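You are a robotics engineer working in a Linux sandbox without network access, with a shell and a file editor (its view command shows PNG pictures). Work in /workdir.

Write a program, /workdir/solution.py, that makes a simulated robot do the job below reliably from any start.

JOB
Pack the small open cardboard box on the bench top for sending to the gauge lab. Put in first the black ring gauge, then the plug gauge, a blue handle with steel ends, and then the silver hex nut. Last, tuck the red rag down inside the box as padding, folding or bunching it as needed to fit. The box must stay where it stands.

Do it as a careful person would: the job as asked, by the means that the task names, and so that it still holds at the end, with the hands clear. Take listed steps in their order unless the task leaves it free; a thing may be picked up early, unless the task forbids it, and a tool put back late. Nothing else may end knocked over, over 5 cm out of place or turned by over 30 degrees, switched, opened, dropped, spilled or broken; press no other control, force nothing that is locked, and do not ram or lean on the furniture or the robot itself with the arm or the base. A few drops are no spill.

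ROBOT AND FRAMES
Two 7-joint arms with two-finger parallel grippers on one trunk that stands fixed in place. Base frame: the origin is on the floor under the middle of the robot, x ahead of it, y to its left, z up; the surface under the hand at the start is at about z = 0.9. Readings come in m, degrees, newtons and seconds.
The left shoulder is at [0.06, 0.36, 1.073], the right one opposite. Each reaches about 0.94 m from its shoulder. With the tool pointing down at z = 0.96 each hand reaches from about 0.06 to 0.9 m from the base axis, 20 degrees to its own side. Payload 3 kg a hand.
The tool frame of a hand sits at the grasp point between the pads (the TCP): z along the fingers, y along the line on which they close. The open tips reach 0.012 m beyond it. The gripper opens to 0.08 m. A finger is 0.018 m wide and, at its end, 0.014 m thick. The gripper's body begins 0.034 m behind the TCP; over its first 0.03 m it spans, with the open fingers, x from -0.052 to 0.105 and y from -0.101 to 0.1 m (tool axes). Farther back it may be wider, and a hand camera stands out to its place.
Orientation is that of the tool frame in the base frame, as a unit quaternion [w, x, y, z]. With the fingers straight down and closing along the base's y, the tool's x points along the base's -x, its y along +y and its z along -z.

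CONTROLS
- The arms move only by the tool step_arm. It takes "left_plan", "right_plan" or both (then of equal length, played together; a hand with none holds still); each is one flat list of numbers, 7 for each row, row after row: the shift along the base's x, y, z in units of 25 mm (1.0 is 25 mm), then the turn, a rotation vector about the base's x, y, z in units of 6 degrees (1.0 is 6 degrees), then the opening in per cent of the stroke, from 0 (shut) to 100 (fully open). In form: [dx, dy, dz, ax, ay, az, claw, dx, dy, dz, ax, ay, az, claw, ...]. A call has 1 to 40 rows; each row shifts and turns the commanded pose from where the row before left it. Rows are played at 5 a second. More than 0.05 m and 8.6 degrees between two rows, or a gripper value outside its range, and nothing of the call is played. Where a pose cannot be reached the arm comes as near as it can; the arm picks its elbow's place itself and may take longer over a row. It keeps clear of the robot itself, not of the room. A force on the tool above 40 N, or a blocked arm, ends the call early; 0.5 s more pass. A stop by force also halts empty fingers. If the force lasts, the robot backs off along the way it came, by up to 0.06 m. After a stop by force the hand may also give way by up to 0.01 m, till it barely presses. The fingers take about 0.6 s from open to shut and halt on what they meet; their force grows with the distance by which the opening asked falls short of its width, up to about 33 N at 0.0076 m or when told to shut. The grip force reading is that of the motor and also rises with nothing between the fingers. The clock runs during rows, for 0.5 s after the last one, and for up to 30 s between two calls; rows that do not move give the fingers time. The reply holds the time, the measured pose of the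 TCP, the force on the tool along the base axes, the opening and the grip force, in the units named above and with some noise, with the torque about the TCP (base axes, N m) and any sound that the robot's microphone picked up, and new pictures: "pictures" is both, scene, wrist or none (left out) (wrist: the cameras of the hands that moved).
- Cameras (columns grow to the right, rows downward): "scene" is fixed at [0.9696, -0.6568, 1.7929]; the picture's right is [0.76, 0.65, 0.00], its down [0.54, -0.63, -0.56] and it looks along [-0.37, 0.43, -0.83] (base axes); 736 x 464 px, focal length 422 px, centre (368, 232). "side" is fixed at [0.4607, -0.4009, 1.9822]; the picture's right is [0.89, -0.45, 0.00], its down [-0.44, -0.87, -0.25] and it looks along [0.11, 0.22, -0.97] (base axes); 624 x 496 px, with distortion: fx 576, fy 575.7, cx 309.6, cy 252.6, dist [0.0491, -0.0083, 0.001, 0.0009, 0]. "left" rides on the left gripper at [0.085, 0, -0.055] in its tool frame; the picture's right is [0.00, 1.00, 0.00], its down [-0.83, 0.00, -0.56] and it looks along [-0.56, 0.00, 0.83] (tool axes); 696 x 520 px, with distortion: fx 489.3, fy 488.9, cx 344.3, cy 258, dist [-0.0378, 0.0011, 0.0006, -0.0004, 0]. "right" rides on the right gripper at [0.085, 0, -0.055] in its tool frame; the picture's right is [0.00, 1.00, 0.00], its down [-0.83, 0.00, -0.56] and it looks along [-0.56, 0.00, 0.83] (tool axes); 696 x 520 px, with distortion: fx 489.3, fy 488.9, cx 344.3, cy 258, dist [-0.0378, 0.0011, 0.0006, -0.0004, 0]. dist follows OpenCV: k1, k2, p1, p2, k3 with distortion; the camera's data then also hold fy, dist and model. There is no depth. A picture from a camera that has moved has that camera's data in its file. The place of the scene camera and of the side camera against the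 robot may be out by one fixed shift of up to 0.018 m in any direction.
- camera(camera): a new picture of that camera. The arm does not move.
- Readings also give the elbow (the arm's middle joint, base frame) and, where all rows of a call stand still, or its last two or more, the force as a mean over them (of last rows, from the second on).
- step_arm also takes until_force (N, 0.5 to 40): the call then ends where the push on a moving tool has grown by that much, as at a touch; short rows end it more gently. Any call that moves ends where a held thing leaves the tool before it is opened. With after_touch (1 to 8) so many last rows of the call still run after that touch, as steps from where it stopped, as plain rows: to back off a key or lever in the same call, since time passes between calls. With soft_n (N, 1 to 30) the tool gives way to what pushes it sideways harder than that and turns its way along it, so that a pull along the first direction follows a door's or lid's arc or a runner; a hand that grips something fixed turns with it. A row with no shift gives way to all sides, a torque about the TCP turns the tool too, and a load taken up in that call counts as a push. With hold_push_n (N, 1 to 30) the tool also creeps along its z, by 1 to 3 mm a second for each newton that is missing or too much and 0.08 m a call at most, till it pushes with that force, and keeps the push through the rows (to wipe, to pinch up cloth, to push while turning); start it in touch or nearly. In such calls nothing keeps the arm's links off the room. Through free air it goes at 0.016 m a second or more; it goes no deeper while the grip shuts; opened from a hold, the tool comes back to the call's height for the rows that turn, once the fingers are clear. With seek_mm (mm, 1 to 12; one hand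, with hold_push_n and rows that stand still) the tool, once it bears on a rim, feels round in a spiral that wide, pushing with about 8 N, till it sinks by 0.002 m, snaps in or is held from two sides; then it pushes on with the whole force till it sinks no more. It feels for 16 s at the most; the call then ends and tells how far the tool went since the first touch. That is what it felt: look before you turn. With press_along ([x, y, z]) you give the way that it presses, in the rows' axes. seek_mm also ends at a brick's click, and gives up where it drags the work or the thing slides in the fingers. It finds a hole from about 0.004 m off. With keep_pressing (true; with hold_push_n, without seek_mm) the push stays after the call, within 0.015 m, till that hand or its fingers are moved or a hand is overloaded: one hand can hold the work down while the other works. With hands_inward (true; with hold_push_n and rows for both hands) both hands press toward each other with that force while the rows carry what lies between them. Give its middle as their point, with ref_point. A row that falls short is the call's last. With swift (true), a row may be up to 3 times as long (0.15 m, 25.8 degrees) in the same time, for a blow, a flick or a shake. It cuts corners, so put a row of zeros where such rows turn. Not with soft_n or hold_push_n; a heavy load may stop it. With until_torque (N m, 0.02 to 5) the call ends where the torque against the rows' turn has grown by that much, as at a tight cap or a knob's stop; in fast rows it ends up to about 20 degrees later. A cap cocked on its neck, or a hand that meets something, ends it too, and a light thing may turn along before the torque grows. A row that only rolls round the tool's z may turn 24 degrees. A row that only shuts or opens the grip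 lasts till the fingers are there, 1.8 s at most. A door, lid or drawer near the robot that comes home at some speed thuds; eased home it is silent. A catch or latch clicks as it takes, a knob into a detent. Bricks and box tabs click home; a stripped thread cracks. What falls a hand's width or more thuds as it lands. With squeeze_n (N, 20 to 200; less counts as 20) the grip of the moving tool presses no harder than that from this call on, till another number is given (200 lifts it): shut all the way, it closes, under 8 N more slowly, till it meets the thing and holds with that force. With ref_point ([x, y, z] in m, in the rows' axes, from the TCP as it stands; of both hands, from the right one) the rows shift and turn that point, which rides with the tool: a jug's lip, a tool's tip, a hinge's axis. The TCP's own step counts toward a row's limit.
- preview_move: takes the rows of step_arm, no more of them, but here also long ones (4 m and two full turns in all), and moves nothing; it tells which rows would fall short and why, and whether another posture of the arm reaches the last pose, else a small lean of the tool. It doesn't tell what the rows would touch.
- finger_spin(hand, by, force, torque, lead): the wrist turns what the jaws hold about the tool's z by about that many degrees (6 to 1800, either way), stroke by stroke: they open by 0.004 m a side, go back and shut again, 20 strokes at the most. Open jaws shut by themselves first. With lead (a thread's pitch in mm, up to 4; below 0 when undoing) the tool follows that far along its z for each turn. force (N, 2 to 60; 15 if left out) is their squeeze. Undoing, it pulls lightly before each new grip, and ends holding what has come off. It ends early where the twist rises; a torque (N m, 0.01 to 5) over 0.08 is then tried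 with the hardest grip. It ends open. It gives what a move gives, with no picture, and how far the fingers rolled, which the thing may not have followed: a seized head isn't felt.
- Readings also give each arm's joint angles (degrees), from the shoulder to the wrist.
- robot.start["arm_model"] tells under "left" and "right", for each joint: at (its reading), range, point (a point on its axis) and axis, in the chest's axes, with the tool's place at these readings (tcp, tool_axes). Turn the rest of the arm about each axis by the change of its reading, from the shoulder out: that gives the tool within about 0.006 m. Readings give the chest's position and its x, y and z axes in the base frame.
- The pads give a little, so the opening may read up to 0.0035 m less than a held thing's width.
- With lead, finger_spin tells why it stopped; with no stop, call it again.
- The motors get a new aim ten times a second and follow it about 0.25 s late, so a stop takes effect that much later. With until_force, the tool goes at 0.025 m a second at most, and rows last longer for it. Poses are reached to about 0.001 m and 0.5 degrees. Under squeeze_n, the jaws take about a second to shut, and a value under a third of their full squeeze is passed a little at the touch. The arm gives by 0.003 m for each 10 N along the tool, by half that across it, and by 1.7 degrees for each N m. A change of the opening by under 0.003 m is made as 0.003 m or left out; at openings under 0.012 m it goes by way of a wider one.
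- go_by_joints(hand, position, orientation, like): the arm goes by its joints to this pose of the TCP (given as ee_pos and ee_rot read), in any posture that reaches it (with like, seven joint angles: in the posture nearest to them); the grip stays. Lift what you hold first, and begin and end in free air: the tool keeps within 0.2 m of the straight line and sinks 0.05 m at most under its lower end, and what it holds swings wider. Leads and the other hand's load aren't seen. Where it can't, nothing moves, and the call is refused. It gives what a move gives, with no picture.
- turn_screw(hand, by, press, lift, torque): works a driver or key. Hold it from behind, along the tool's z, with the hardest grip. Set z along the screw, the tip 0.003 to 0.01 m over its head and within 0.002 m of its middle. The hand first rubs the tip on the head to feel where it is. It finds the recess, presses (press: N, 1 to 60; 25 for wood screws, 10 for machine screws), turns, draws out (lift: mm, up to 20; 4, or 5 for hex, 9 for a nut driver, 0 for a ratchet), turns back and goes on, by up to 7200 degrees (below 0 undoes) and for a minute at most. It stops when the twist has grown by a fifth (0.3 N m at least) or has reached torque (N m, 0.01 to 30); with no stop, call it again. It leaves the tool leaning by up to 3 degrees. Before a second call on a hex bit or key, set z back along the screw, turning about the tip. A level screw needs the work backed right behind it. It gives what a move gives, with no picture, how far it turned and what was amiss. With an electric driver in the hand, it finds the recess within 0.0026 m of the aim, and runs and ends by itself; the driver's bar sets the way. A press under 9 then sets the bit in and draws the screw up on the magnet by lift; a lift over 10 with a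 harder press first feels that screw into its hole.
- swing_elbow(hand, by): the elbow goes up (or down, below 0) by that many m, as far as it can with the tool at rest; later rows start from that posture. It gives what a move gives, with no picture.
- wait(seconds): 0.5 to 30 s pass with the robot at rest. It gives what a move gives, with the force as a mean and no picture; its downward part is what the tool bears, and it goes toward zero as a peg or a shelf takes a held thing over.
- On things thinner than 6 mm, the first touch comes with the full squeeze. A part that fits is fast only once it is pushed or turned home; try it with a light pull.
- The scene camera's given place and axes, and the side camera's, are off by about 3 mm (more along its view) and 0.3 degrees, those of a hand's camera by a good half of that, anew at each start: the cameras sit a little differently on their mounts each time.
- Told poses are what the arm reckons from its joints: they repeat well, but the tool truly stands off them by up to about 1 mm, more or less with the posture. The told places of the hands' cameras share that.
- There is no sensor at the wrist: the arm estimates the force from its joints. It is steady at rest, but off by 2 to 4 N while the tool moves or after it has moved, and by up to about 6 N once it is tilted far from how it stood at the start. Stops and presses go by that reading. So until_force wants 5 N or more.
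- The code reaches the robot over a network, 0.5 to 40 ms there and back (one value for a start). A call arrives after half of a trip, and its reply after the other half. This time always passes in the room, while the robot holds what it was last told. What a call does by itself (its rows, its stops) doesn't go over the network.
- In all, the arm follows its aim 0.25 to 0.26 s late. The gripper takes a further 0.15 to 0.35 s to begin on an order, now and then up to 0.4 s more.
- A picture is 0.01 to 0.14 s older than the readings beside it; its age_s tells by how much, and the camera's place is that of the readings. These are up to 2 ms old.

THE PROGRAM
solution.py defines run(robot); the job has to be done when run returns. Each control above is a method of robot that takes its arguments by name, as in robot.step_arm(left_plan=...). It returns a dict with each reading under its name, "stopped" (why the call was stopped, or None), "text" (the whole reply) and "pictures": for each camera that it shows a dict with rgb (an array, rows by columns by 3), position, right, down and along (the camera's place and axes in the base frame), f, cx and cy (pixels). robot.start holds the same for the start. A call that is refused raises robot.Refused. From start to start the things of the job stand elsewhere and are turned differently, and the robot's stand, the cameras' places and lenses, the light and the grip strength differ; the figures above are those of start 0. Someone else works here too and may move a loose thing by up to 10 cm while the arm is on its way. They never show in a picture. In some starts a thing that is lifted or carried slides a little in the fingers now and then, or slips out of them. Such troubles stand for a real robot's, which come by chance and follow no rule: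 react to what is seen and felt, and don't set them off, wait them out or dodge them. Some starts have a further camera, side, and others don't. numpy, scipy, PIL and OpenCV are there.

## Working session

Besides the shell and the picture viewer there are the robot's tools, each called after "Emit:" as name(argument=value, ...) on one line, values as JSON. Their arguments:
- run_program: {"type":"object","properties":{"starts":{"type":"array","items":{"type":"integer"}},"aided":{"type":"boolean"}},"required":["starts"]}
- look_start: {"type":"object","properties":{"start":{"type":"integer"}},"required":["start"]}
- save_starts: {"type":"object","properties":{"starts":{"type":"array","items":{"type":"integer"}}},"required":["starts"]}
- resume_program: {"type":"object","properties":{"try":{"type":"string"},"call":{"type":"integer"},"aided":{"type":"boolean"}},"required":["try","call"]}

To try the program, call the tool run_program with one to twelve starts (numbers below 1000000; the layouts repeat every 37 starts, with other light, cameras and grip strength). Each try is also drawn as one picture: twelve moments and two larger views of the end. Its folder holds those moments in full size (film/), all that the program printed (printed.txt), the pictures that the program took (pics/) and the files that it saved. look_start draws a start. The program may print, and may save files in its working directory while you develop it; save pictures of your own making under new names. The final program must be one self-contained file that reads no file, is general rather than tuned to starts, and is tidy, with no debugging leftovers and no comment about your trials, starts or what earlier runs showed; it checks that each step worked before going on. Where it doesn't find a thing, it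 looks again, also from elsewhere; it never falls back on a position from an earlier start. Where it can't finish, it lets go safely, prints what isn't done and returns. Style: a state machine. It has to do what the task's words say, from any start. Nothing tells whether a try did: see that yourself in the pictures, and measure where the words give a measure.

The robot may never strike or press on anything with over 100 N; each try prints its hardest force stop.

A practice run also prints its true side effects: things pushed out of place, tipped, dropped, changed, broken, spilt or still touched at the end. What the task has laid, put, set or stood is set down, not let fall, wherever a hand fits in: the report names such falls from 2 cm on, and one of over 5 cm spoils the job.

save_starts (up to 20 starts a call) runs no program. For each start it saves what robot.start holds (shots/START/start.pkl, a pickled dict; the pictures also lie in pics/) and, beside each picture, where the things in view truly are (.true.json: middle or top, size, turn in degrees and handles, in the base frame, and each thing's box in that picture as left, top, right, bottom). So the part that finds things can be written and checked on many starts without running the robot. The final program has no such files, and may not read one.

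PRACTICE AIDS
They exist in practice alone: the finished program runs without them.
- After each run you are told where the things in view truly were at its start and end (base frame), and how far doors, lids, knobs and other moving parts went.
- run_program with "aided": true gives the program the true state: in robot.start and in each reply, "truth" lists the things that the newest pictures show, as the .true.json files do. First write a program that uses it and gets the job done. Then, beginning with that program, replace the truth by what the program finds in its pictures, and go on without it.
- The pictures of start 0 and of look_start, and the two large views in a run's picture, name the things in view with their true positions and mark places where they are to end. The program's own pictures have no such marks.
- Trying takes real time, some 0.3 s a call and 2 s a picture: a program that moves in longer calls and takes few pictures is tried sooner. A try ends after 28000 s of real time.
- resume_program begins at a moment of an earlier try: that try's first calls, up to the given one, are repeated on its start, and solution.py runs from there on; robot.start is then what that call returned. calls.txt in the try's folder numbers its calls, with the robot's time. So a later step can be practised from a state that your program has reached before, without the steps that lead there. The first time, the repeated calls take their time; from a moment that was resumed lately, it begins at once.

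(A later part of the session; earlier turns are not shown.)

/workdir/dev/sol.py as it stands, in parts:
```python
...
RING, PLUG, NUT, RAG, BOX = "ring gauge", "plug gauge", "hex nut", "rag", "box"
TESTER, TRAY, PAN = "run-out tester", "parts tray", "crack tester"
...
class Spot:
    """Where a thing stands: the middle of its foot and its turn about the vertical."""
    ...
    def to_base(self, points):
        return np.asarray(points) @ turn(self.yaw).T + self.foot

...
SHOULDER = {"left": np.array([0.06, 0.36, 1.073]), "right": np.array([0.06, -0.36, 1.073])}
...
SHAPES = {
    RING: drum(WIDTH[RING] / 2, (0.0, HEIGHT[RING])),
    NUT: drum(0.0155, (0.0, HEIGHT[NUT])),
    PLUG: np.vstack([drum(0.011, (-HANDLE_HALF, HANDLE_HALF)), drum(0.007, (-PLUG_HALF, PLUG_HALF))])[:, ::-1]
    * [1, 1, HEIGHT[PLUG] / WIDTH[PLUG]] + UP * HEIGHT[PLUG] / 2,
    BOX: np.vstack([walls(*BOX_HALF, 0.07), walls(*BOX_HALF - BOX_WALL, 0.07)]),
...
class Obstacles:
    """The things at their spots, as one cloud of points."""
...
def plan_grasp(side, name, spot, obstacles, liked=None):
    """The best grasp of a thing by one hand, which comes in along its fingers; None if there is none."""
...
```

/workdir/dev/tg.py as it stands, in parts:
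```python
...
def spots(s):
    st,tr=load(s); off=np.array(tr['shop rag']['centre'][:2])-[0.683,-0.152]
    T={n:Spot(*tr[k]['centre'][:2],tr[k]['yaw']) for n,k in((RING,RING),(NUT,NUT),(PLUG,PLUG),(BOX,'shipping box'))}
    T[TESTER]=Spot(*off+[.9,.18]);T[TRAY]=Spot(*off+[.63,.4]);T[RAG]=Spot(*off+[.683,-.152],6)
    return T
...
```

```bash
cd /workdir/dev; cat p6_job.py wrap.py
```

```text
# ---------------------------------------------------------------- the job

ORDER = (RING, PLUG, NUT, RAG)
FIXED = (TESTER, TRAY)
PARKED = {"left": (0.45, 0.45, 1.22, 0, 0, 0), "right": (0.45, -0.45, 1.22, 0, 0, 0)}
SURVEY = [("right", (0.58, -0.12, 1.2, 0, 0, -15)), ("right", (0.68, -0.08, 1.2, 0, 0, 0)),
          ("right", (0.58, -0.46, 1.25, 0, 0, -20)),
          ("left", (0.58, 0.28, 1.2, 0, 0, -15)), ("left", (0.68, 0.1, 1.2, 0, 0, 0))]
SURVEY_AGAIN = [("left", (0.72, 0.2, 1.2, -60, 0, -10)), ("left", (0.66, 0.1, 1.2, -170, 0, -20)),
                ("right", (0.7, -0.15, 1.2, 60, 0, -10)), ("right", (0.7, -0.3, 1.2, 180, 0, -20)),
                ("right", (0.68, -0.5, 1.2, -60, 0, -10)), ("right", (0.66, -0.55, 1.2, 160, 0, -20))]
HANGING_RAG = Solid(slab(0.1, 0.05, 0.0), slab(0.09, 0.05, 0.15))
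LAYING = [(0.015, 0.145), (0.055, 0.13), (0.055, 0.112), (0.02, 0.105), (-0.015, 0.09), (-0.035, 0.07)]
MOST_TROUBLES = 5
MOST_STEPS = 150


class State(enum.Enum):
    SURVEY = enum.auto()
    NEXT = enum.auto()
    SEARCH = enum.auto()
    APPROACH = enum.auto()
    GRASP = enum.auto()
    CARRY = enum.auto()
    CHECK = enum.auto()
    PINCH = enum.auto()
    LAY = enum.auto()
    INSPECT = enum.auto()
    RECOVER = enum.auto()
    FINISH = enum.auto()
    DONE = enum.auto()


class Packer:
    """The state machine: each state is a method that gives the next state."""

    def __init__(self, robot):
        self.arms = {side: Arm(robot, side) for side in SHOULDER}
        self.arm = self.arms["right"]
        self.spots = {}
        self.to_pack = list(ORDER)
        self.plan = None
        self.held_width = 0.0
        self.troubles = []

    def run(self):
        state = State.SURVEY
        for steps in itertools.count():
            if state is State.DONE:
                return
            if state is not State.FINISH and (steps > MOST_STEPS or len(self.troubles) > MOST_TROUBLES):
                state = State.FINISH
            try:
                state = getattr(self, state.name.lower())()
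            except Trouble as trouble:
                print(f"{self.thing}: {trouble}")
                self.troubles.append(trouble)
                state = State.RECOVER

    # ------------------------------------------------------------ helpers

    @property
    def thing(self):
        return self.to_pack[0] if self.to_pack else None

    @property
    def obstacles(self):
        return Obstacles({name: spot for name, spot in self.spots.items()
                          if not (name == self.thing and self.arm.load)})

    def use(self, side):
        """Makes an arm the working one, with the other one parked."""
        other = self.arms["left" if side == "right" else "right"]
        if np.linalg.norm(other.pose[:3] - PARKED[other.side][:3]) > 0.02:
            other.travel(unwound(other.side, PARKED[other.side]), self.obstacles)
        self.arm = self.arms[side]

    def look_from(self, side, pose):
        self.use(side)
        if not self.arm.load:
            self.arm.opening = STROKE
        self.arm.travel(unwound(side, pose), self.obstacles)
        return self.arm.look()

    def in_box(self, spot):
        return BOX in self.spots and bool(np.all(np.abs(self.spots[BOX].to_own(spot.foot)[:2]) < BOX_HALF))

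    def is_plausible(self, name, spot):
        if name == TESTER:
            return spot.x + BENCH_EDGE > 0.3
        if name in PARTS:
            on_tray = TRAY in self.spots and np.all(np.abs(self.spots[TRAY].to_own(spot.foot)[:2]) < (0.1, 0.125))
            on_tester = TESTER in self.spots and spot.x > self.spots[TESTER].x - 0.05 \
                and abs(spot.y - self.spots[TESTER].y) < 0.12
            return not (on_tray or on_tester)
        return True

    def note(self, name, fits):
        """Takes the best plausible fit as the thing's spot; tells whether there was one."""
        fits = [fit for fit in fits if self.is_plausible(name, fit[1])]
        if not fits:
            return False
        spot = max(fits, key=lambda fit: fit[0])[1]
        if name == BOX:
            easy = bearing("right", spot.xy) + MID_TWIST["right"] - 90
            old = self.spots[BOX].yaw if BOX in self.spots else easy
            spot = replace(spot, yaw=old + wrap(spot.yaw - old, 180))
        self.spots[name] = spot
        return True

    def see(self, view, name, reach):
        """Looks for a thing near its last spot."""
        return self.note(name, find(view, name, self.spots[name], reach))

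    def look_at(self, name, reach, distance, sides):
        """Looks for a thing near its last spot from one viewpoint after another; gives the view that shows it."""
        for side in sides:
            for pose in viewpoints(side, self.spots[name].foot, distance)[:3]:
                view = self.look_from(side, pose)
                if self.see(view, name, reach):
                    return view
        raise Trouble(f"the {name} is not where it was")

    def sweep(self, names):
        """Looks over the whole bench for things, and again from elsewhere for those still missing."""
        fits = {name: [] for name in names}
        for number, (side, pose) in enumerate(SURVEY + SURVEY_AGAIN, 1):
            view = self.look_from(side, pose)
            for name in names:
                fits[name] += find(view, name, Spot(0.75, pose[1]), 0.3)
            found = [self.note(name, fits[name]) for name in names]
            if number >= len(SURVEY) and all(found):
                return
        raise Trouble("not seen: " + ", ".join(name for name, seen in zip(names, found) if not seen))

    def best_grasp(self, sides, liked=None):
        obstacles = self.obstacles
        plans = [plan_grasp(side, self.thing, self.spots[self.thing], obstacles, liked) for side in sides]
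        plans = [plan for plan in plans if plan]
        if not plans:
            raise Trouble("no hand can take it where it lies")
        return min(plans, key=lambda plan: plan.cost + 20 * (plan.side == "left"))

    def is_holding(self):
        return self.arm.load is not None and self.arm.width > 0.6 * HEIGHT[self.thing]

    # ------------------------------------------------------------ states

    def survey(self):
        self.sweep((*FIXED, BOX, *ORDER))
        self.look_at(BOX, 0.03, 0.36, ["right"])
        return State.APPROACH

    def next(self):
        self.to_pack.pop(0)
        self.troubles.clear()
        if not self.to_pack:
            return State.FINISH
        return State.PINCH if self.thing == RAG else State.APPROACH

    def search(self):
        """Finds the thing anew: in the box, near its last spot, or anywhere on the bench."""
        spot = self.spots[self.thing]
        side = "right" if spot.y < 0.1 else "left"
        for pose in viewpoints(side, spot.foot, 0.32)[:2]:
            if self.see(self.look_from(side, pose), self.thing, 0.2):
                break
        else:
            self.sweep([self.thing])
        if self.in_box(self.spots[self.thing]):
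            return State.INSPECT if self.thing == RAG else State.CHECK
        return State.PINCH if self.thing == RAG else State.APPROACH

    def approach(self):
        """Brings a hand over the thing and looks at it from there."""
        self.plan = self.best_grasp(SHOULDER)
        self.use(self.plan.side)
        self.arm.opening = self.plan.opening
        self.arm.travel(backed_off(self.plan.pose, HOVER), self.obstacles)
        view = self.arm.look()
        if not (self.see(view, self.thing, 0.02) or self.see(view, self.thing, 0.12)):
            raise Trouble("it is not under the hand")
        return State.GRASP

    def grasp(self):
        """Comes down on the thing, with a last look on the way, shuts the hand and lifts."""
        arm, name = self.arm, self.thing
        self.plan = plan = self.best_grasp([arm.side], self.plan.pose)
        arm.opening = plan.opening
        if np.abs((backed_off(plan.pose, HOVER) - arm.pose) / [0.012, 0.012, 0.012, 11, 8, 6]).max() > 1:
            return State.APPROACH
        arm.follow(line(arm.pose, backed_off(plan.pose, HOVER)))
        if not arm.creep(backed_off(plan.pose, NEAR)):
            raise Trouble("the hand met something above it")
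        planned = self.spots[name]
        if not self.see(arm.look(), name, 0.012):
            print("not seen near")
        elif self.spots[name].distance(planned) > 0.006:
            raise Trouble("it has moved")
        if not arm.creep(plan.pose) and np.linalg.norm(arm.pose[:3] - plan.pose[:3]) > 0.004:
            raise Trouble("the fingers met something beside it")
        self.held_width = arm.grip(0.0)
        held = Spot(*plan.pose[:2], plan.pose[3], planned.z) if name != PLUG else replace(planned, yaw=plan.pose[3])
        arm.load = Solid((held.to_base(SHAPES[name]) - plan.pose[:3]) @ frames(plan.pose))
        if not self.is_holding():
            raise Trouble("the fingers shut on nothing")
        arm.follow(line(arm.pose, backed_off(plan.pose, NEAR), 0.01))
        return State.CARRY

    def carry(self):
        """Sets the held part down in the box or, if the grasp does not suit that, nearer to it."""
        arm, name, grasp = self.arm, self.thing, self.plan
        if not self.is_holding():
            raise Trouble("it slipped out of the fingers")
        stow = arm.side == "right" and grasp.skew <= 15 and -16 < grasp.pose[5] < 6
        if stow:
            plan = plan_stow(name, self.spots[BOX], grasp, arm.width, arm.load, self.obstacles)
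        else:
            plan = plan_relay(self.spots, grasp, arm.width, arm.load, self.obstacles)
        if plan is None:
            raise Trouble("there is no room to set it down")
        above = np.r_[plan.pose[:2], plan.pose[2] + (BOX_RIM - BOX_FLOOR + 0.022 if stow else 0.025), plan.pose[3:]]
        arm.travel(above, self.obstacles)
        if stow:
            print("box again", self.see(arm.look(), BOX, 0.012))
        if not self.is_holding():
            raise Trouble("it slipped out of the fingers")
        arm.creep(shifted(plan.pose, -0.003 * UP))
        print("set down at", (arm.pose - plan.pose).round(4))
        if arm.pose[2] > plan.pose[2] + 0.015:
            arm.follow(line(arm.pose, above, 0.01))
            raise Trouble("it met something on its way down")
        arm.follow([shifted(arm.pose, (0.002 + RELEASE / 2 * abs(frames(plan.pose)[2, 1])) * UP)])
        arm.grip(plan.opening)
        middle = frames(plan.pose) @ arm.load.vertices.mean(0) + plan.pose[:3]
        self.spots[name] = Spot(*middle[:2], plan.pose[3], BOX_FLOOR if stow else BENCH)
        arm.load = None
        arm.follow(line(arm.pose, shifted(above, 0.01 * UP), 0.01))
        return State.CHECK if stow else State.APPROACH

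    def check(self):
        """Looks into the box for the part."""
        for pose in viewpoints("right", self.spots[BOX].foot, 0.3):
            view = self.look_from("right", pose)
            self.see(view, BOX, 0.02)
            if self.note(self.thing, find(view, self.thing, replace(self.spots[BOX], z=BOX_FLOOR), 0.13)):
                return State.NEXT if self.in_box(self.spots[self.thing]) else State.SEARCH
        raise Trouble("it is not seen in the box")

    def pinch(self):
        """Presses the open fingers on the rag's middle, shuts them and lifts the fold."""
        expected = self.spots[RAG]
        self.look_at(RAG, 0.15, 0.36, ["right"])
        if self.spots[RAG].distance(expected) > 0.025:
            return State.PINCH
        arm, plan = self.arm, self.best_grasp(["right"])
        arm.opening = plan.opening
        arm.travel(backed_off(plan.pose, HOVER), self.obstacles)
        arm.look()
        arm.creep(shifted(plan.pose, -0.006 * UP))
        arm.step(np.zeros((2, 6)), hold_push_n=6)
        arm.opening = 0.0
        arm.step(np.zeros((6, 6)), hold_push_n=6)
        arm.follow(line(arm.pose, shifted(plan.pose, 0.19 * UP), 0.015))
        arm.load = HANGING_RAG
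        if not self.is_holding():
            raise Trouble("the fingers shut on nothing")
        return State.LAY

    def lay(self):
        """Lowers the doubled rag along one wall and lays it over the parts."""
        arm, box = self.arm, self.spots[BOX]
        yaw = min((box.yaw, box.yaw + 180), key=lambda yaw: strain("right", np.r_[box.foot, yaw, 0, 0]))

        def over(across, height):
            return unwound("right", np.r_[box.to_base([0, across, height]), yaw, 0, 0])

        arm.travel(over(0.015, 0.25), self.obstacles)
        arm.look()
        if not self.is_holding():
            raise Trouble("it slipped out of the fingers")
        way = [arm.pose] + [over(*point) for point in LAYING]
        arm.follow(np.vstack([line(*leg, 0.008) for leg in zip(way, way[1:])]))
        arm.look()
        arm.creep(over(-0.035, 0.042))
        arm.grip(0.014)
        arm.load = None
        arm.follow(line(arm.pose, over(-0.035, 0.12), 0.007))
        return State.INSPECT

    def inspect(self):
        for pose in viewpoints("right", self.spots[BOX].foot, 0.3)[:2]:
            self.see(self.look_from("right", pose), BOX, 0.02)
        return State.NEXT

    def recover(self):
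        """Backs the hand out and goes on from what it holds."""
        arm = self.arm
        if len(self.spots) < len(ORDER) + len(FIXED) + 1:
            return State.SURVEY
        if arm.load:
            arm.grip(0.0)
            if self.is_holding():
                return State.LAY if self.thing == RAG else State.CARRY
            self.spots[self.thing] = Spot(*arm.pose[:2])
            arm.load = None
        if arm.pose[2] < BENCH + 0.05:
            arm.follow(line(arm.pose, backed_off(arm.pose, 0.05), 0.01))
        arm.grip(STROKE)
        return State.SEARCH

    def finish(self):
        print("left:", self.to_pack)
        return State.DONE


def run(robot):
    Packer(robot).run()
"""dev wrapper: logs calls, beliefs vs truth, keeps pictures"""
import pickle, time, numpy as np, sol
TN={'shipping box':sol.BOX,'shop rag':sol.RAG,'run-out tester front roller':sol.TESTER}
def off(r,h):
    e=np.array(r[h+'_elbow'])-sol.SHOULDER[h]; p=np.array(r[h+'_ee_pos'])-sol.SHOULDER[h]
    return (p[0]*e[1]-p[1]*e[0])/np.hypot(*p[:2])
class Proxy:
    def __init__(s,robot):
        s.robot=robot; s.start=robot.start; s.Refused=robot.Refused; s.r=robot.start; s.shots=[]; s.truth={}; s.n=0; s.take(robot.start)
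    def take(s,r):
        for t in r.get('truth') or []:
            n=TN.get(t['name'],t['name']); o=s.truth.get(n); s.truth[n]=t
            if o and n!='shaft' and (np.abs(np.subtract(o['centre'],t['centre'])).max()>0.0015 or abs(o.get('now',0)-t.get('now',0))>1): print('      TRUTH',n,o['centre'],'->',t['centre'],t.get('yaw'),t.get('tilt'),t.get('top_z',''),t.get('now',''))
    def step_arm(s,**k):
        s.n+=1; s.r=r=s.robot.step_arm(**k); h='left' if 'left_plan' in k else 'right'
        print('   ',s.n,'%.1f'%r['time_s'],h[0],len(k[h+'_plan'])//7,{a:b for a,b in k.items() if 'plan' not in a} or '',r[h+'_ee_pos'],'F',r[h+'_ft_force'],'w',r[h+'_grip_width'],'q',[round(x) for x in r[h+'_joint angles']],'el %.2f'%off(r,h),(r['stopped'] or '')[:90])
        return r
    def swing_elbow(s,**k):
        s.n+=1; s.r=r=s.robot.swing_elbow(**k); h=k['hand']; print('   ',s.n,'swing',r[h+'_ee_pos'],r[h+'_joint angles'],off(r,h),r['stopped']); return r
    def wait(s,**k):
        s.n+=1; s.r=s.robot.wait(**k); return s.r
    def camera(s,camera):
        s.n+=1; r=s.robot.camera(camera=camera); s.take(r)
        s.shots.append(({k:v for k,v in s.r.items() if k not in('pictures','text')},dict(r['pictures'][camera],name=camera,truth=dict(s.truth))))
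        print('   ',s.n,'pic',len(s.shots)-1); return r
def run(robot,patch=None):
    import sys; out=sys.stdout; sys.stdout=open('log.txt','w',buffering=1)
    px=Proxy(robot); P=sol.Packer
    def logged(name,f):
        def g(self):
            print(name.upper(),self.to_pack[:1],'cpu %.0f'%time.process_time()); return f(self)
        return g
    for st in sol.State:
        n=st.name.lower()
        if hasattr(P,n): setattr(P,n,logged(n,getattr(P,n)))
    note=P.note; last={}
    def note2(self,name,fits):
        ok=note(self,name,fits)
        if ok and last.get(name)!=self.spots[name]:
            sp=last[name]=self.spots[name]; t=px.truth.get(name)
            e='' if not t else 'err %s %.1f tilt %s'%(((sp.xy-t['centre'][:2])*1e3).round(1),sol.wrap(sp.yaw-t.get('yaw',sp.yaw),{sol.NUT:60,sol.RING:1e-3,sol.TRAY:90}.get(name,180)),t.get('tilt'))
            print('      see',name,'%.2f'%max(f[0] for f in fits),sp.xy.round(3),round(sp.yaw),e)
        elif not ok and name==self.thing and len(self.spots)==7: print('      miss',name)
        return ok
    P.note=note2
    for fn in('plan_grasp','plan_stow','plan_relay'):
        def mk(f,fn=fn):
            def g(*a):
                p=f(*a)
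                if p: print('     ',fn,p.side,p.pose.round(3).tolist(),'op',p.opening,'skew',p.skew,'c%.0f gap%.1f'%(p.cost,p.gap*1e3))
                return p
            return g
        setattr(sol,fn,mk(getattr(sol,fn)))
    try:
        if patch: patch(px)
        else: sol.run(px)
    finally:
        pickle.dump(px.shots,open('shots.pkl','wb')); sys.stdout=out
        L=[l.strip()[:70] for l in open('log.txt') if ': ' in l and not l.startswith(' ')]
        print(L[:6],'rag top',px.truth.get('rag',{}).get('top_z'),'cpu %.0f'%time.process_time())
```

```bash
cd /workdir; ls . dev runs; cat dev/build.py dev/tg.py dev/common.py dev/sh.py dev/tq.py; cd dev; python build.py; cp sol.py ../solution.py
```

```text
.:
dev
pics
runs
shots
solution.py
start0
view

dev:
__pycache__
build.py
common.py
mot.py
ov.py
p1_head.py
p2_hand.py
p3_see.py
p4_plan.py
p5_arm.py
p6_job.py
sh.py
sol.py
tg.py
tg2.py
tp.py
tq.py
ts.py
wrap.py

runs:
002_start0
003_start0
004_start15
004_start16
004_start18
004_start2
004_start4
004_start5
004_start6
004_start8
005_start0
006_start0
007_start1
007_start2
007_start3
007_start4
008_start1
008_start2
008_start4
008_start5
import glob
open('/workdir/dev/sol.py','w').write(''.join(open(f).read() for f in sorted(glob.glob('/workdir/dev/p[0-9]_*.py'))))
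import build, time
from common import *
from sol import *
def spots(s):
    st,tr=load(s); off=np.array(tr['shop rag']['centre'][:2])-[0.683,-0.152]
    T={n:Spot(*tr[k]['centre'][:2],tr[k]['yaw']) for n,k in((RING,RING),(NUT,NUT),(PLUG,PLUG),(BOX,'shipping box'))}
    T[TESTER]=Spot(*off+[.9,.18]);T[TRAY]=Spot(*off+[.63,.4]);T[RAG]=Spot(*off+[.683,-.152],6)
    return T
if __name__=='__main__':
  for s in range(20):
    T=spots(s)
    for n in PARTS+(RAG,):
        o=Obstacles(T); t=time.time()
        P=[p for p in (plan_grasp(h,n,T[n],o) for h in('right','left')) if p]
        if not P: print(s,n,'NONE',T[n]); T.pop(n); continue
        p=min(P,key=lambda p:p.cost+20*(p.side=='left'))
        if p.cost>12: print(s,n,p.side,p.pose.round(3).tolist(),'op',p.opening,'skew',p.skew,'cost %.0f gap %.1f t %.1f'%(p.cost,p.gap*1e3,time.time()-t),'R %.3f'%np.linalg.norm(T[n].xy-SHOULDER[p.side][:2]))
        T.pop(n)
  print(len(o.points))
import pickle, json, glob, numpy as np, cv2
def load(s):
    st=pickle.load(open(f'/workdir/shots/{s}/start.pkl','rb'))
    tr={}
    for f in glob.glob(f'/workdir/shots/{s}/pics/*.true.json'):
        for t in json.load(open(f))['things']:
            tr.setdefault(t['name'],t)
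    return st,tr
def montage(ims,cols,size=None):
    if size is None: size=(max(i.shape[1] for i in ims),max(i.shape[0] for i in ims))
    out=[]
    for i in ims:
        if i.ndim==2: i=np.dstack([i]*3)
        s=min(size[0]/i.shape[1],size[1]/i.shape[0])
        j=cv2.resize(i,(int(i.shape[1]*s),int(i.shape[0]*s)),interpolation=cv2.INTER_AREA if s<1 else cv2.INTER_CUBIC)
        c=np.zeros((size[1],size[0],3),np.uint8); c[:j.shape[0],:j.shape[1]]=j; out.append(c)
    while len(out)%cols: out.append(np.zeros_like(out[0]))
    return np.vstack([np.hstack(out[i:i+cols]) for i in range(0,len(out),cols)])
def save(n,im): cv2.imwrite('/workdir/view/'+n,im[...,::-1] if im.ndim==3 else im)
from scipy.spatial.transform import Rotation as Rot
def project(cam,P):
    P=np.asarray(P,float); d=P-cam['position']
    z=d@cam['along']; x=d@cam['right']/z; y=d@cam['down']/z
    k=cam.get('dist')
    if k is not None:
        r2=x*x+y*y; s=1+k[0]*r2+k[1]*r2*r2
        x,y=x*s+2*k[2]*x*y+k[3]*(r2+2*x*x), y*s+k[2]*(r2+2*y*y)+2*k[3]*x*y
    return np.stack([cam['f']*x+cam['cx'],cam.get('fy',cam['f'])*y+cam['cy']],-1)
def pose(r,h):
    q=r[h+'_ee_rot']; return np.array(r[h+'_ee_pos']),Rot.from_quat([q[1],q[2],q[3],q[0]]).as_matrix()
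def ray(cam,uv):
    K=np.array([[cam['f'],0,cam['cx']],[0,cam.get('fy',cam['f']),cam['cy']],[0,0,1]])
    x,y=cv2.undistortPoints(np.array([[uv]],float),K,np.array(cam.get('dist',np.zeros(5)),float))[0,0]
    d=x*cam['right']+y*cam['down']+cam['along']; return d/np.linalg.norm(d)
def tri(obs):
    A=np.zeros((3,3));b=np.zeros(3)
    for c,uv in obs:
        d=ray(c,uv); M=np.eye(3)-np.outer(d,d); A+=M; b+=M@c['position']
    p=np.linalg.solve(A,b); return p.round(4),[round(float(np.linalg.norm(project(c,p)-uv)),1) for c,uv in obs]
def ortho(cam,c,z,half,cell,yaw=0,grid=0.01):
    u=np.arange(-half,half,cell); U,V=np.meshgrid(u,u); a=np.radians(yaw)
    P=np.stack([c[0]+U*np.cos(a)-V*np.sin(a),c[1]+U*np.sin(a)+V*np.cos(a),np.full_like(U,z)],-1)
    m=project(cam,P).astype(np.float32); im=cv2.remap(cam['rgb'],m[...,0],m[...,1],cv2.INTER_CUBIC)
    im=(255*(im/255.)**0.75).astype(np.uint8)
    if grid:
        for g in np.arange(-round(half/grid),round(half/grid)+1)*grid:
            for h in np.arange(-round(half/grid),round(half/grid)+1)*grid:
                cv2.circle(im,(int(round((g+half)/cell)),int(round((h+half)/cell))),1,(255,255,0) if abs(g*h)>1e-9 else (255,0,0),-1)
    return im
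import sys; from common import *
# sh.py out RUN:START:idx,idx ...
ims=[]
for a in sys.argv[2:]:
    run,st,idx=a.split(':')
    L=pickle.load(open(f'/workdir/runs/{run}_start{st}/shots.pkl','rb'))
    for i in (range(len(L)) if idx=='all' else [int(i) for i in idx.split(',')]):
        ims.append(cv2.putText(L[i][1]['rgb'].copy(),f'{st}:{i}',(5,30),0,1,(255,255,0),2))
n=len(ims); save(sys.argv[1]+'.png',montage(ims,min(n,3 if n<=9 else 4),(480,360) if n<=9 else (360,270)))
import build, sys
from common import *
from sol import *
def shots(run):
    L=pickle.load(open(run+'/shots.pkl','rb')); col={}; err={}; out=[]
    for r,p in L:
        h=p['name']; P,R=pose(r,h); w=r[h+'_grip_width']
        if h not in err: err[h]=mount_error(p,P,R)
        v=View(p,[x.vertices@R.T+P for x in finger_solids(round(w,3))],col.get(h),R@err[h]); col.setdefault(h,v.bench_colour); v.truth=p['truth']; v.P=P; v.R=R; v.w=w; out.append(v)
    return out
if __name__=='__main__':
  for run in sorted(glob.glob('/workdir/runs/'+sys.argv[1]+'*')):
    for i,v in enumerate(shots(run)):
        t=v.truth.get(PLUG)
        if not t or t['foot_top_z'][0]>0.906: continue
        c=Spot(*t['centre'][:2],t['yaw'],t['foot_top_z'][0])
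        for sc,sp in find_plug(v,c,0.03):
            print(i,'%.2f'%sc,(c.to_own(sp.foot)*1e3).round(1)[:2],'%.1f'%wrap(sp.yaw-c.yaw,180),'view %.0f'%np.degrees(np.arctan2(np.linalg.norm(v.origin[:2]-c.xy),v.origin[2]-c.z)))
```

Emit:
run_program(starts=[7], aided=true)

```text
start 7: the program ran to its end; ended at 290 s after 112 calls; force stops 0; side effects: none; picture: runs/009_start7/film.png
truly, at the start (base frame, m): ring gauge middle [0.708, 0.178, 0.91], turned 77.0 degrees; shipping box middle [0.654, -0.472, 0.935], turned -74.0 degrees; plug gauge middle [0.785, 0.074, 0.91], turned -170.0 degrees; hex nut middle [0.621, 0.214, 0.907], turned -63.0 degrees; shop rag middle [0.682, -0.152, 0.901], its own corners [[0.57, -0.063, 0.901], [0.592, -0.259, 0.901], [0.789, -0.238, 0.901], [0.767, -0.042, 0.901]], 100% lying open; shaft middle [0.632, 0.316, 0.915], turned -91.0 degrees; shaft middle [0.628, 0.373, 0.915], turned -90.0 degrees; parts tray middle [0.63, 0.4, 0.912], turned -90.0 degrees; run-out tester front roller middle [0.901, 0.18, 0.97], turned to 0.0 degrees (shut 0.0, open 360.0); shaft middle [0.629, 0.427, 0.915], turned -90.0 degrees
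truly, at the end (base frame, m): ring gauge middle [0.66, -0.516, 0.914], turned -2.0 degrees; shipping box middle [0.654, -0.472, 0.935], turned -74.0 degrees; plug gauge middle [0.635, -0.427, 0.914], turned -163.0 degrees; hex nut middle [0.603, -0.468, 0.911], turned -102.0 degrees; shop rag middle [0.646, -0.473, 0.921], its own corners [[0.658, -0.369, 0.905], [0.689, -0.529, 0.905], [0.709, -0.548, 0.906], [0.66, -0.373, 0.907]], 55% lying open; pen middle [0.591, -0.7, 0.905], turned -90.0 degrees; wipes drawer middle [0.696, -0.45, 0.764], slid to -0.0 (shut 0.0, open 0.368); shaft middle [0.629, 0.427, 0.915], turned -90.0 degrees; shaft middle [0.63, 0.483, 0.915], turned -90.0 degrees; shaft middle [0.628, 0.373, 0.915], turned -90.0 degrees; parts tray middle [0.63, 0.4, 0.912], turned -90.0 degrees; shaft middle [0.632, 0.316, 0.915], turned -91.0 degrees; crack tester clamp lever middle [0.886, -0.77, 1.07], turned to 0.0 degrees (shut 0.0, open 60.0); crack tester sprung tail contact middle [0.95, -0.711, 0.986], slid to 0.0 (shut 0.0, open 0.007)
truly, parts that move: run-out tester front roller turns from 0 (shut) to 360 (open) degrees: 0 at the start, 0 to 0 on the way, 0 at the end; run-out tester crank turns from 0 (shut) to 360 (open) degrees: 0 at the start, 0 to 0 on the way, 0 at the end; run-out tester dial plunger slides from 0 (shut) to 6 (open) mm: -0 at the start, -0 to -0 on the way, -0 at the end; run-out tester rear roller turns from 0 (shut) to 360 (open) degrees: 0 at the start, 0 to 0 on the way, 0 at the end; crack tester clamp lever turns from 0 (shut) to 60 (open) degrees: 0 at the start, 0 to 0 on the way, 0 at the end; wipes drawer slides from 0 (shut) to 368 (open) mm: -0 at the start, -0 to -0 on the way, -0 at the end; crack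 tester sprung tail contact slides from 0 (shut) to 7 (open) mm: 0 at the start, 0 to 0 on the way, 0 at the end; roughness tester trace button slides from 0 (shut) to 5 (open) mm: -0 at the start, -0 to -0 on the way, -0 at the end
set down at [ 8.000e-04  2.000e-04 -2.000e-04 -2.144e-01 -5.340e-02  3.197e-01]
box again False
set down at [ 0.0009 -0.0011  0.0002 -0.0508  0.1225  0.0701]
set down at [-0.000e+00  6.000e-04  1.000e-04  1.809e-01  0.000e+00 -0.000e+00]
box again False
set down at [ 0.0005 -0.0005 -0.003   0.083  -0.0283  0.0783]
box again False
set down at [ 0.     -0.0005 -0.0025  0.1608  0.1119  0.2125]
left: []
```

View /workdir/runs/009_start7/film.png

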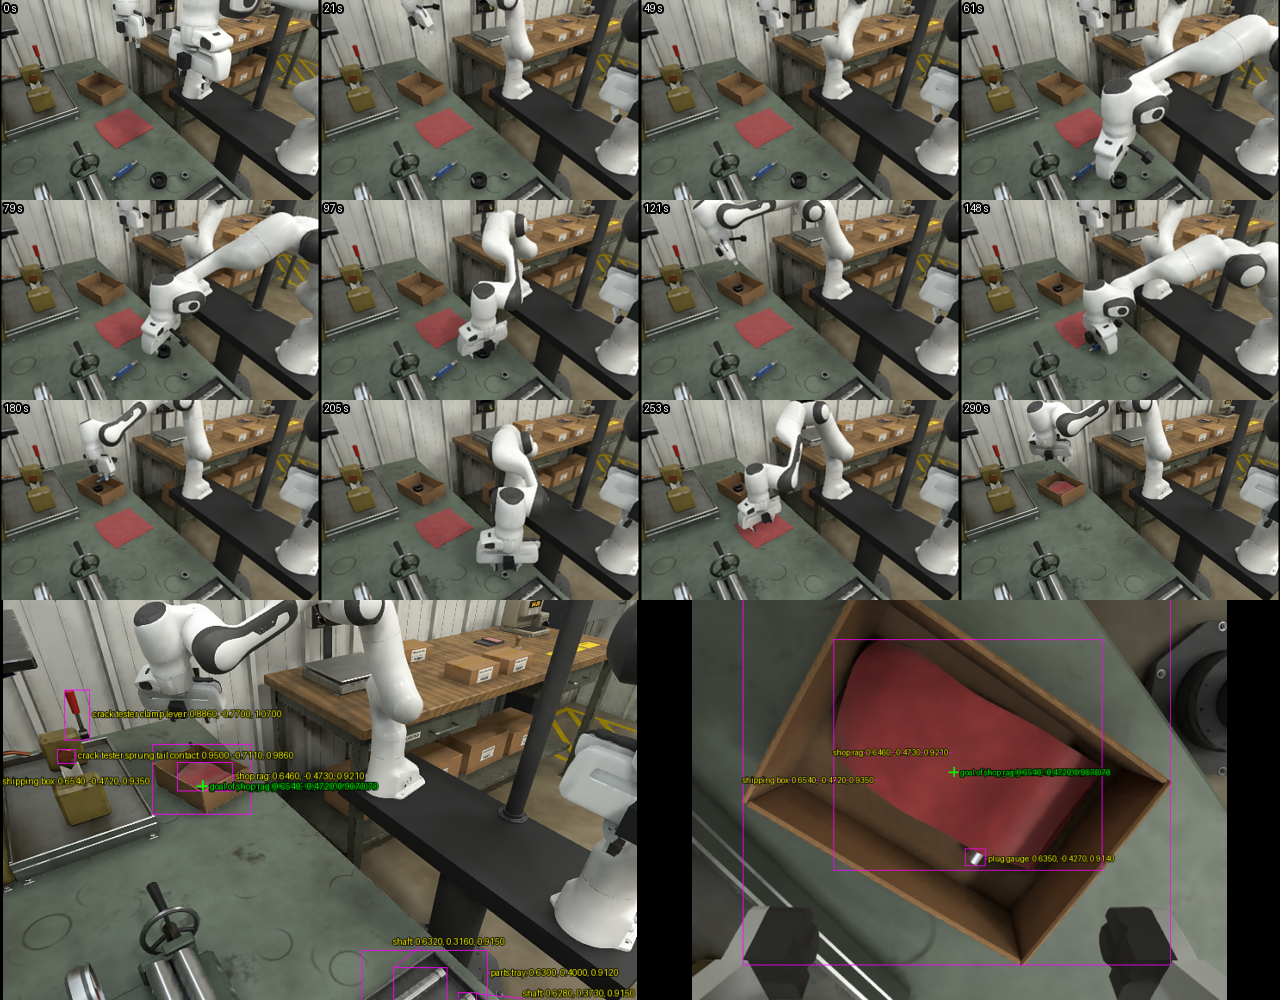

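```bash
cd /workdir/dev; python tg.py; python - <<'E'
from tg import *
for s in range(20):
    T=spots(s); o=T[TESTER].xy-[.9,.18]
    print(s,o.round(3),*[(n[:4],(T[n].xy-o).round(3).tolist(),round(T[n].yaw)) for n in (RING,PLUG,NUT,BOX)])
E
```

```text
0 ring gauge right [0.685, 0.175, 0.916, 212.0, 0.0, -10.0] op 0.08 skew 0.0 cost 20 gap 9.5 t 0.2 R 0.826
0 plug gauge right [0.839, -0.068, 0.921, 87.0, -7.0, 10.0] op 0.046 skew 0.0 cost 55 gap 10.0 t 1.1 R 0.838
1 ring gauge left [0.864, 0.073, 0.917, -191.0, 0.0, -20.0] op 0.08 skew 0.0 cost 31 gap 9.3 t 0.1 R 0.858
1 plug gauge right [0.858, -0.112, 0.917, 195.0, 0.0, -15.0] op 0.046 skew 0.0 cost 22 gap 10.0 t 0.7 R 0.836
2 plug gauge right [0.906, -0.071, 0.924, 54.0, -7.0, 35.0] op 0.08 skew 45.0 cost 185 gap 6.2 t 0.7 R 0.900
2 hex nut right [0.825, 0.017, 0.918, 169.0, 0.0, -25.0] op 0.054 skew 0.0 cost 31 gap 10.0 t 0.1 R 0.853
3 ring gauge right [0.717, 0.104, 0.916, 203.0, 0.0, -5.0] op 0.08 skew 0.0 cost 12 gap 9.2 t 0.2 R 0.804
4 plug gauge right [0.85, 0.001, 0.918, 211.0, 0.0, -35.0] op 0.08 skew 55.0 cost 137 gap 4.2 t 1.9 R 0.869
5 ring gauge left [0.901, 0.102, 0.918, -190.0, 0.0, -30.0] op 0.08 skew 0.0 cost 41 gap 9.2 t 0.1 R 0.884
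5 hex nut left [0.874, 0.226, 0.917, -167.0, 0.0, -15.0] op 0.054 skew 0.0 cost 20 gap 10.0 t 0.1 R 0.825
6 plug gauge left [0.89, 0.056, 0.918, -43.0, 0.0, 30.0] op 0.046 skew 0.0 cost 74 gap 10.0 t 0.7 R 0.906
8 ring gauge right [0.82, 0.069, 0.918, 190.0, 0.0, -30.0] op 0.08 skew 0.0 cost 37 gap 9.4 t 0.1 R 0.873
8 plug gauge right [0.931, -0.219, 0.918, 39.0, 0.0, 30.0] op 0.08 skew 25.0 cost 103 gap 10.0 t 0.7 R 0.897
10 hex nut right [0.792, 0.024, 0.917, 195.0, 0.0, -15.0] op 0.054 skew 0.0 cost 20 gap 10.0 t 0.1 R 0.827
11 plug gauge left [0.864, 0.155, 0.92, -89.0, 7.0, 5.0] op 0.046 skew 5.0 cost 50 gap 10.0 t 0.7 R 0.831
11 hex nut right [0.718, 0.113, 0.916, 196.0, 0.0, -10.0] op 0.054 skew 0.0 cost 15 gap 10.0 t 0.1 R 0.810
12 plug gauge right [0.898, -0.212, 0.917, 34.0, 0.0, 20.0] op 0.046 skew 0.0 cost 36 gap 10.0 t 0.7 R 0.851
12 hex nut left [0.857, 0.063, 0.918, -190.0, 0.0, -25.0] op 0.054 skew 0.0 cost 30 gap 10.0 t 0.1 R 0.851
13 hex nut left [0.862, 0.158, 0.916, -19.0, 0.0, 10.0] op 0.054 skew 5.0 cost 29 gap 9.9 t 0.1 R 0.827
14 plug gauge left [0.845, 0.021, 0.918, -46.0, 0.0, 25.0] op 0.046 skew 5.0 cost 61 gap 9.0 t 0.9 R 0.876
15 ring gauge right [0.862, -0.005, 0.918, 194.0, 0.0, -30.0] op 0.08 skew 0.0 cost 37 gap 9.5 t 0.3 R 0.877
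16 ring gauge right [0.899, -0.038, 0.918, 202.0, 0.0, -50.0] op 0.07 skew 0.0 cost 97 gap 4.1 t 0.3 R 0.903
16 plug gauge left [0.839, 0.147, 0.916, -41.0, 0.0, 5.0] op 0.06 skew 15.0 cost 45 gap 9.7 t 0.9 R 0.826
17 plug gauge right [0.934, -0.152, 0.918, 175.0, 0.0, -40.0] op 0.046 skew 0.0 cost 63 gap 10.0 t 0.7 R 0.921
17 hex nut right [0.851, 0.013, 0.918, 185.0, 0.0, -30.0] op 0.054 skew 0.0 cost 35 gap 10.0 t 0.1 R 0.875
18 ring gauge right [0.907, -0.037, 0.918, 184.0, 0.0, -50.0] op 0.08 skew 0.0 cost 63 gap 7.8 t 0.2 R 0.910
18 plug gauge right [0.766, 0.08, 0.917, 213.0, 0.0, -15.0] op 0.046 skew 0.0 cost 23 gap 10.0 t 0.7 R 0.832
19 plug gauge left [0.809, 0.095, 0.916, -87.0, 0.0, 5.0] op 0.046 skew 0.0 cost 17 gap 7.6 t 0.8 R 0.794
14519
0 [0. 0.] ('ring', [0.688, 0.177], -78) ('plug', [0.841, -0.056], -93) ('hex ', [0.568, 0.102], 150) ('box', [0.67, -0.478], -122)
1 [ 0.1 -0.1] ('ring', [0.768, 0.172], -111) ('plug', [0.758, -0.012], -165) ('hex ', [0.569, 0.101], 89) ('box', [0.657, -0.448], -4)
2 [ 0.05 -0.05] ('ring', [0.631, 0.128], -86) ('plug', [0.854, 0.002], -81) ('hex ', [0.775, 0.067], 49) ('box', [0.728, -0.464], 86)
3 [ 0.049 -0.05 ] ('ring', [0.668, 0.154], -102) ('plug', [0.718, 0.03], -148) ('hex ', [0.52, 0.084], 139) ('box', [0.676, -0.406], 96)
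4 [ 0.05 -0.1 ] ('ring', [0.573, 0.062], -152) ('plug', [0.8, 0.101], 86) ('hex ', [0.526, -0.013], 56) ('box', [0.664, -0.373], 1)
5 [ 0.1 -0.1] ('ring', [0.805, 0.201], 175) ('plug', [0.653, 0.208], -26) ('hex ', [0.774, 0.326], -107) ('box', [0.624, -0.503], 169)
6 [0.1 0. ] ('ring', [0.696, 0.184], 112) ('plug', [0.808, 0.04], 137) ('hex ', [0.538, -0.016], 55) ('box', [0.584, -0.453], 76)
7 [-0.001  0.   ] ('ring', [0.709, 0.178], 77) ('plug', [0.786, 0.074], -170) ('hex ', [0.622, 0.214], -63) ('box', [0.655, -0.472], -74)
8 [ 0.099 -0.1  ] ('ring', [0.721, 0.169], -5) ('plug', [0.843, -0.097], -116) ('hex ', [0.541, 0.231], -58) ('box', [0.588, -0.39], -1)
9 [-0.001 -0.05 ] ('ring', [0.714, 0.142], 51) ('plug', [0.643, 0.015], -60) ('hex ', [0.753, 0.036], 50) ('box', [0.647, -0.471], -60)
10 [ 0.05 -0.1 ] ('ring', [0.736, 0.005], -150) ('plug', [0.66, 0.217], 134) ('hex ', [0.742, 0.124], -105) ('box', [0.659, -0.527], 2)
11 [ 0.1  -0.05] ('ring', [0.527, -0.026], -76) ('plug', [0.765, 0.205], -94) ('hex ', [0.618, 0.163], -44) ('box', [0.639, -0.493], -22)
12 [ 0.05 -0.05] ('ring', [0.623, 0.124], 111) ('plug', [0.848, -0.162], -146) ('hex ', [0.807, 0.113], 110) ('box', [0.581, -0.441], 2)
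13 [ 0.05 -0.05] ('ring', [0.618, 0.075], 159) ('plug', [0.737, 0.099], -49) ('hex ', [0.812, 0.208], 36) ('box', [0.72, -0.41], 78)
14 [ 0.05 -0.05] ('ring', [0.601, 0.157], 97) ('plug', [0.81, 0.052], -51) ('hex ', [0.679, 0.014], -149) ('box', [0.684, -0.435], -5)
15 [ 0.05 -0.05] ('ring', [0.812, 0.045], 34) ('plug', [0.689, -0.027], -179) ('hex ', [0.52, 0.197], 146) ('box', [0.669, -0.463], 34)
16 [ 0.05 -0.05] ('ring', [0.853, 0.013], 17) ('plug', [0.802, 0.177], -56) ('hex ', [0.546, -0.019], 148) ('box', [0.624, -0.409], 146)
17 [ 0.1  -0.05] ('ring', [0.536, 0.051], -149) ('plug', [0.858, -0.104], -5) ('hex ', [0.751, 0.063], 125) ('box', [0.636, -0.408], 60)
18 [0.05 0.  ] ('ring', [0.861, -0.037], 109) ('plug', [0.716, 0.08], 33) ('hex ', [0.766, 0.255], -38) ('box', [0.61, -0.477], -171)
19 [0.049 0.   ] ('ring', [0.681, 0.17], -120) ('plug', [0.76, 0.095], -87) ('hex ', [0.547, 0.179], -116) ('box', [0.652, -0.443], -126)
```

```bash
cd /workdir/dev; cat > stress.py <<'E'
import build, sys, time
from common import *
from sol import *
rng=np.random.default_rng(int(sys.argv[2]) if len(sys.argv)>2 else 0)
name={'r':RING,'p':PLUG,'n':NUT}[sys.argv[1]]
def sample():
    while True:
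        off=np.array([rng.choice([0,.05,.1]),rng.choice([0,-.05,-.1])])
        T={TESTER:Spot(*off+[.9,.18]),TRAY:Spot(*off+[.63,.4]),BOX:Spot(*off+[.65,-.45],0)}
        p=np.array([rng.uniform(.7,.87),rng.uniform(-.2,.33)])+off
        s=Spot(*p,rng.uniform(0,180))
        R=min(np.linalg.norm(p-SHOULDER[h][:2]) for h in SHOULDER)
        if R>0.925: continue
        o=Obstacles(T)
        if o.tree.query(s.to_base(SHAPES[name]))[0].min()<0.004 or (p[0]-off[0]>.85 and .06<p[1]-off[1]<.3) or (np.abs(p-T[TRAY].xy)<[.1,.125]).all(): continue
        T[name]=s; return T,off,R
if __name__=='__main__':
  C=[]
  for i in range(int(sys.argv[3]) if len(sys.argv)>3 else 150):
    T,off,R=sample(); o=Obstacles(T); t=time.time()
    P=[p for p in (plan_grasp(h,name,T[name],o) for h in('right','left')) if p]
    p=min(P,key=lambda p:p.cost) if P else None
    C.append(p.cost if p else np.inf)
    if not p or p.cost>150: print(off,(T[name].xy-off).round(3),round(T[name].yaw),'R %.3f'%R,p and 'c%.0f gap %.1f skew %d'%(p.cost,p.gap*1e3,p.skew),'t%.1f'%(time.time()-t))
  C=np.array(C); print(name,'none',np.isinf(C).mean(),'>150',(C>150).mean(),'>100',(C>100).mean())
E
(python stress.py p > /tmp/p.txt &  python stress.py r > /tmp/r.txt; python stress.py n > /tmp/n.txt; wait); cat /tmp/p.txt /tmp/r.txt /tmp/n.txt
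```

```text
[ 0.1  -0.05] [ 0.851 -0.08 ] 112 R 0.921 None t1.1
plug gauge none 0.006666666666666667 >150 0.006666666666666667 >100 0.06666666666666667
ring gauge none 0.0 >150 0.0 >100 0.0
hex nut none 0.0 >150 0.0 >100 0.006666666666666667
```

```bash
cd /workdir/dev; for s in 1 4 5; do grep -B1 "box again" ../runs/008_start$s/log.txt | grep pic | tr -s ' ' | cut -d' ' -f4 | paste -sd, | sed "s/^/008:$s:/"; done > /tmp/a; cat /tmp/a; python sh.py a $(cat /tmp/a); grep -h -B3 -A6 "left the tool" ../runs/00[678]*/log.txt | cut -c1-170 | grep -v pic | head -60
```

```text
008:1:15,21,25
008:4:8,15,22
008:5:15,24,30
    70 162.5 r 4  [0.5753, -0.1139, 0.9501] F [-0.8, 0.3, -0.6] w 0.0302 q [8, 13, 18, 121, -5, 46, -27] el -0.02 
CARRY ['hex nut'] cpu 31
      plan_stow right [0.684, -0.511, 0.923, 91.6, 15.0, 0.0] op 0.042 skew 0.0 c16 gap8.4
    71 164.6 r 23  [0.5983, -0.1975, 0.9661] F [-0.4, -0.1, 0.2] w 0.0 q [1, 11, 16, 121, -1, 51, -46] el -0.02 stopped in row 6 (right hand): the held thing left the too
hex nut: the right hand was stopped on its way
RECOVER ['hex nut'] cpu 32
    72 165.7 r 3  [0.5983, -0.1974, 0.9661] F [-0.3, 0.0, -0.1] w 0.0 q [1, 11, 15, 121, -2, 51, -46] el -0.02 
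    73 167.4 r 3  [0.5983, -0.1974, 0.9661] F [-0.2, 0.0, -0.1] w 0.08 q [1, 11, 15, 121, -2, 51, -46] el -0.02 
SEARCH ['hex nut'] cpu 32
    74 170.3 r 12  [0.6031, -0.1952, 1.1338] F [-1.2, 1.9, -0.5] w 0.08 q [6, 16, 12, 87, -2, 98, 2] el -0.01 
--
      see plug gauge 0.89 [0.658 0.023] 144 err [-6.   4.6] 0.2 tilt 0
    77 232.2 r 8 {'until_force': 7.0} [0.6589, 0.0226, 0.9159] F [0.6, -1.1, 1.7] w 0.0459 q [22, 39, 13, 86, -9, 56, -107] el -0.03 
    78 233.7 r 3  [0.659, 0.0226, 0.9159] F [1.4, 0.5, 3.2] w 0.021 q [22, 39, 13, 86, -9, 56, -106] el -0.03 
    79 235.2 r 4  [0.6581, 0.0218, 0.9505] F [-0.2, 0.4, -0.5] w 0.0 q [22, 36, 13, 86, -9, 59, -107] el -0.03 stopped in row 4 (right hand): the held thing left the tool
CARRY ['plug gauge'] cpu 59
plug gauge: it slipped out of the fingers
RECOVER ['plug gauge'] cpu 59
    80 236.3 r 3  [0.6581, 0.0218, 0.9502] F [-0.2, 0.4, -0.6] w 0.0 q [22, 36, 13, 86, -9, 59, -107] el -0.03 
    81 238.1 r 3  [0.6581, 0.0218, 0.9502] F [-0.2, 0.4, -0.5] w 0.0801 q [22, 36, 13, 86, -9, 59, -107] el -0.03 
SEARCH ['plug gauge'] cpu 59
```

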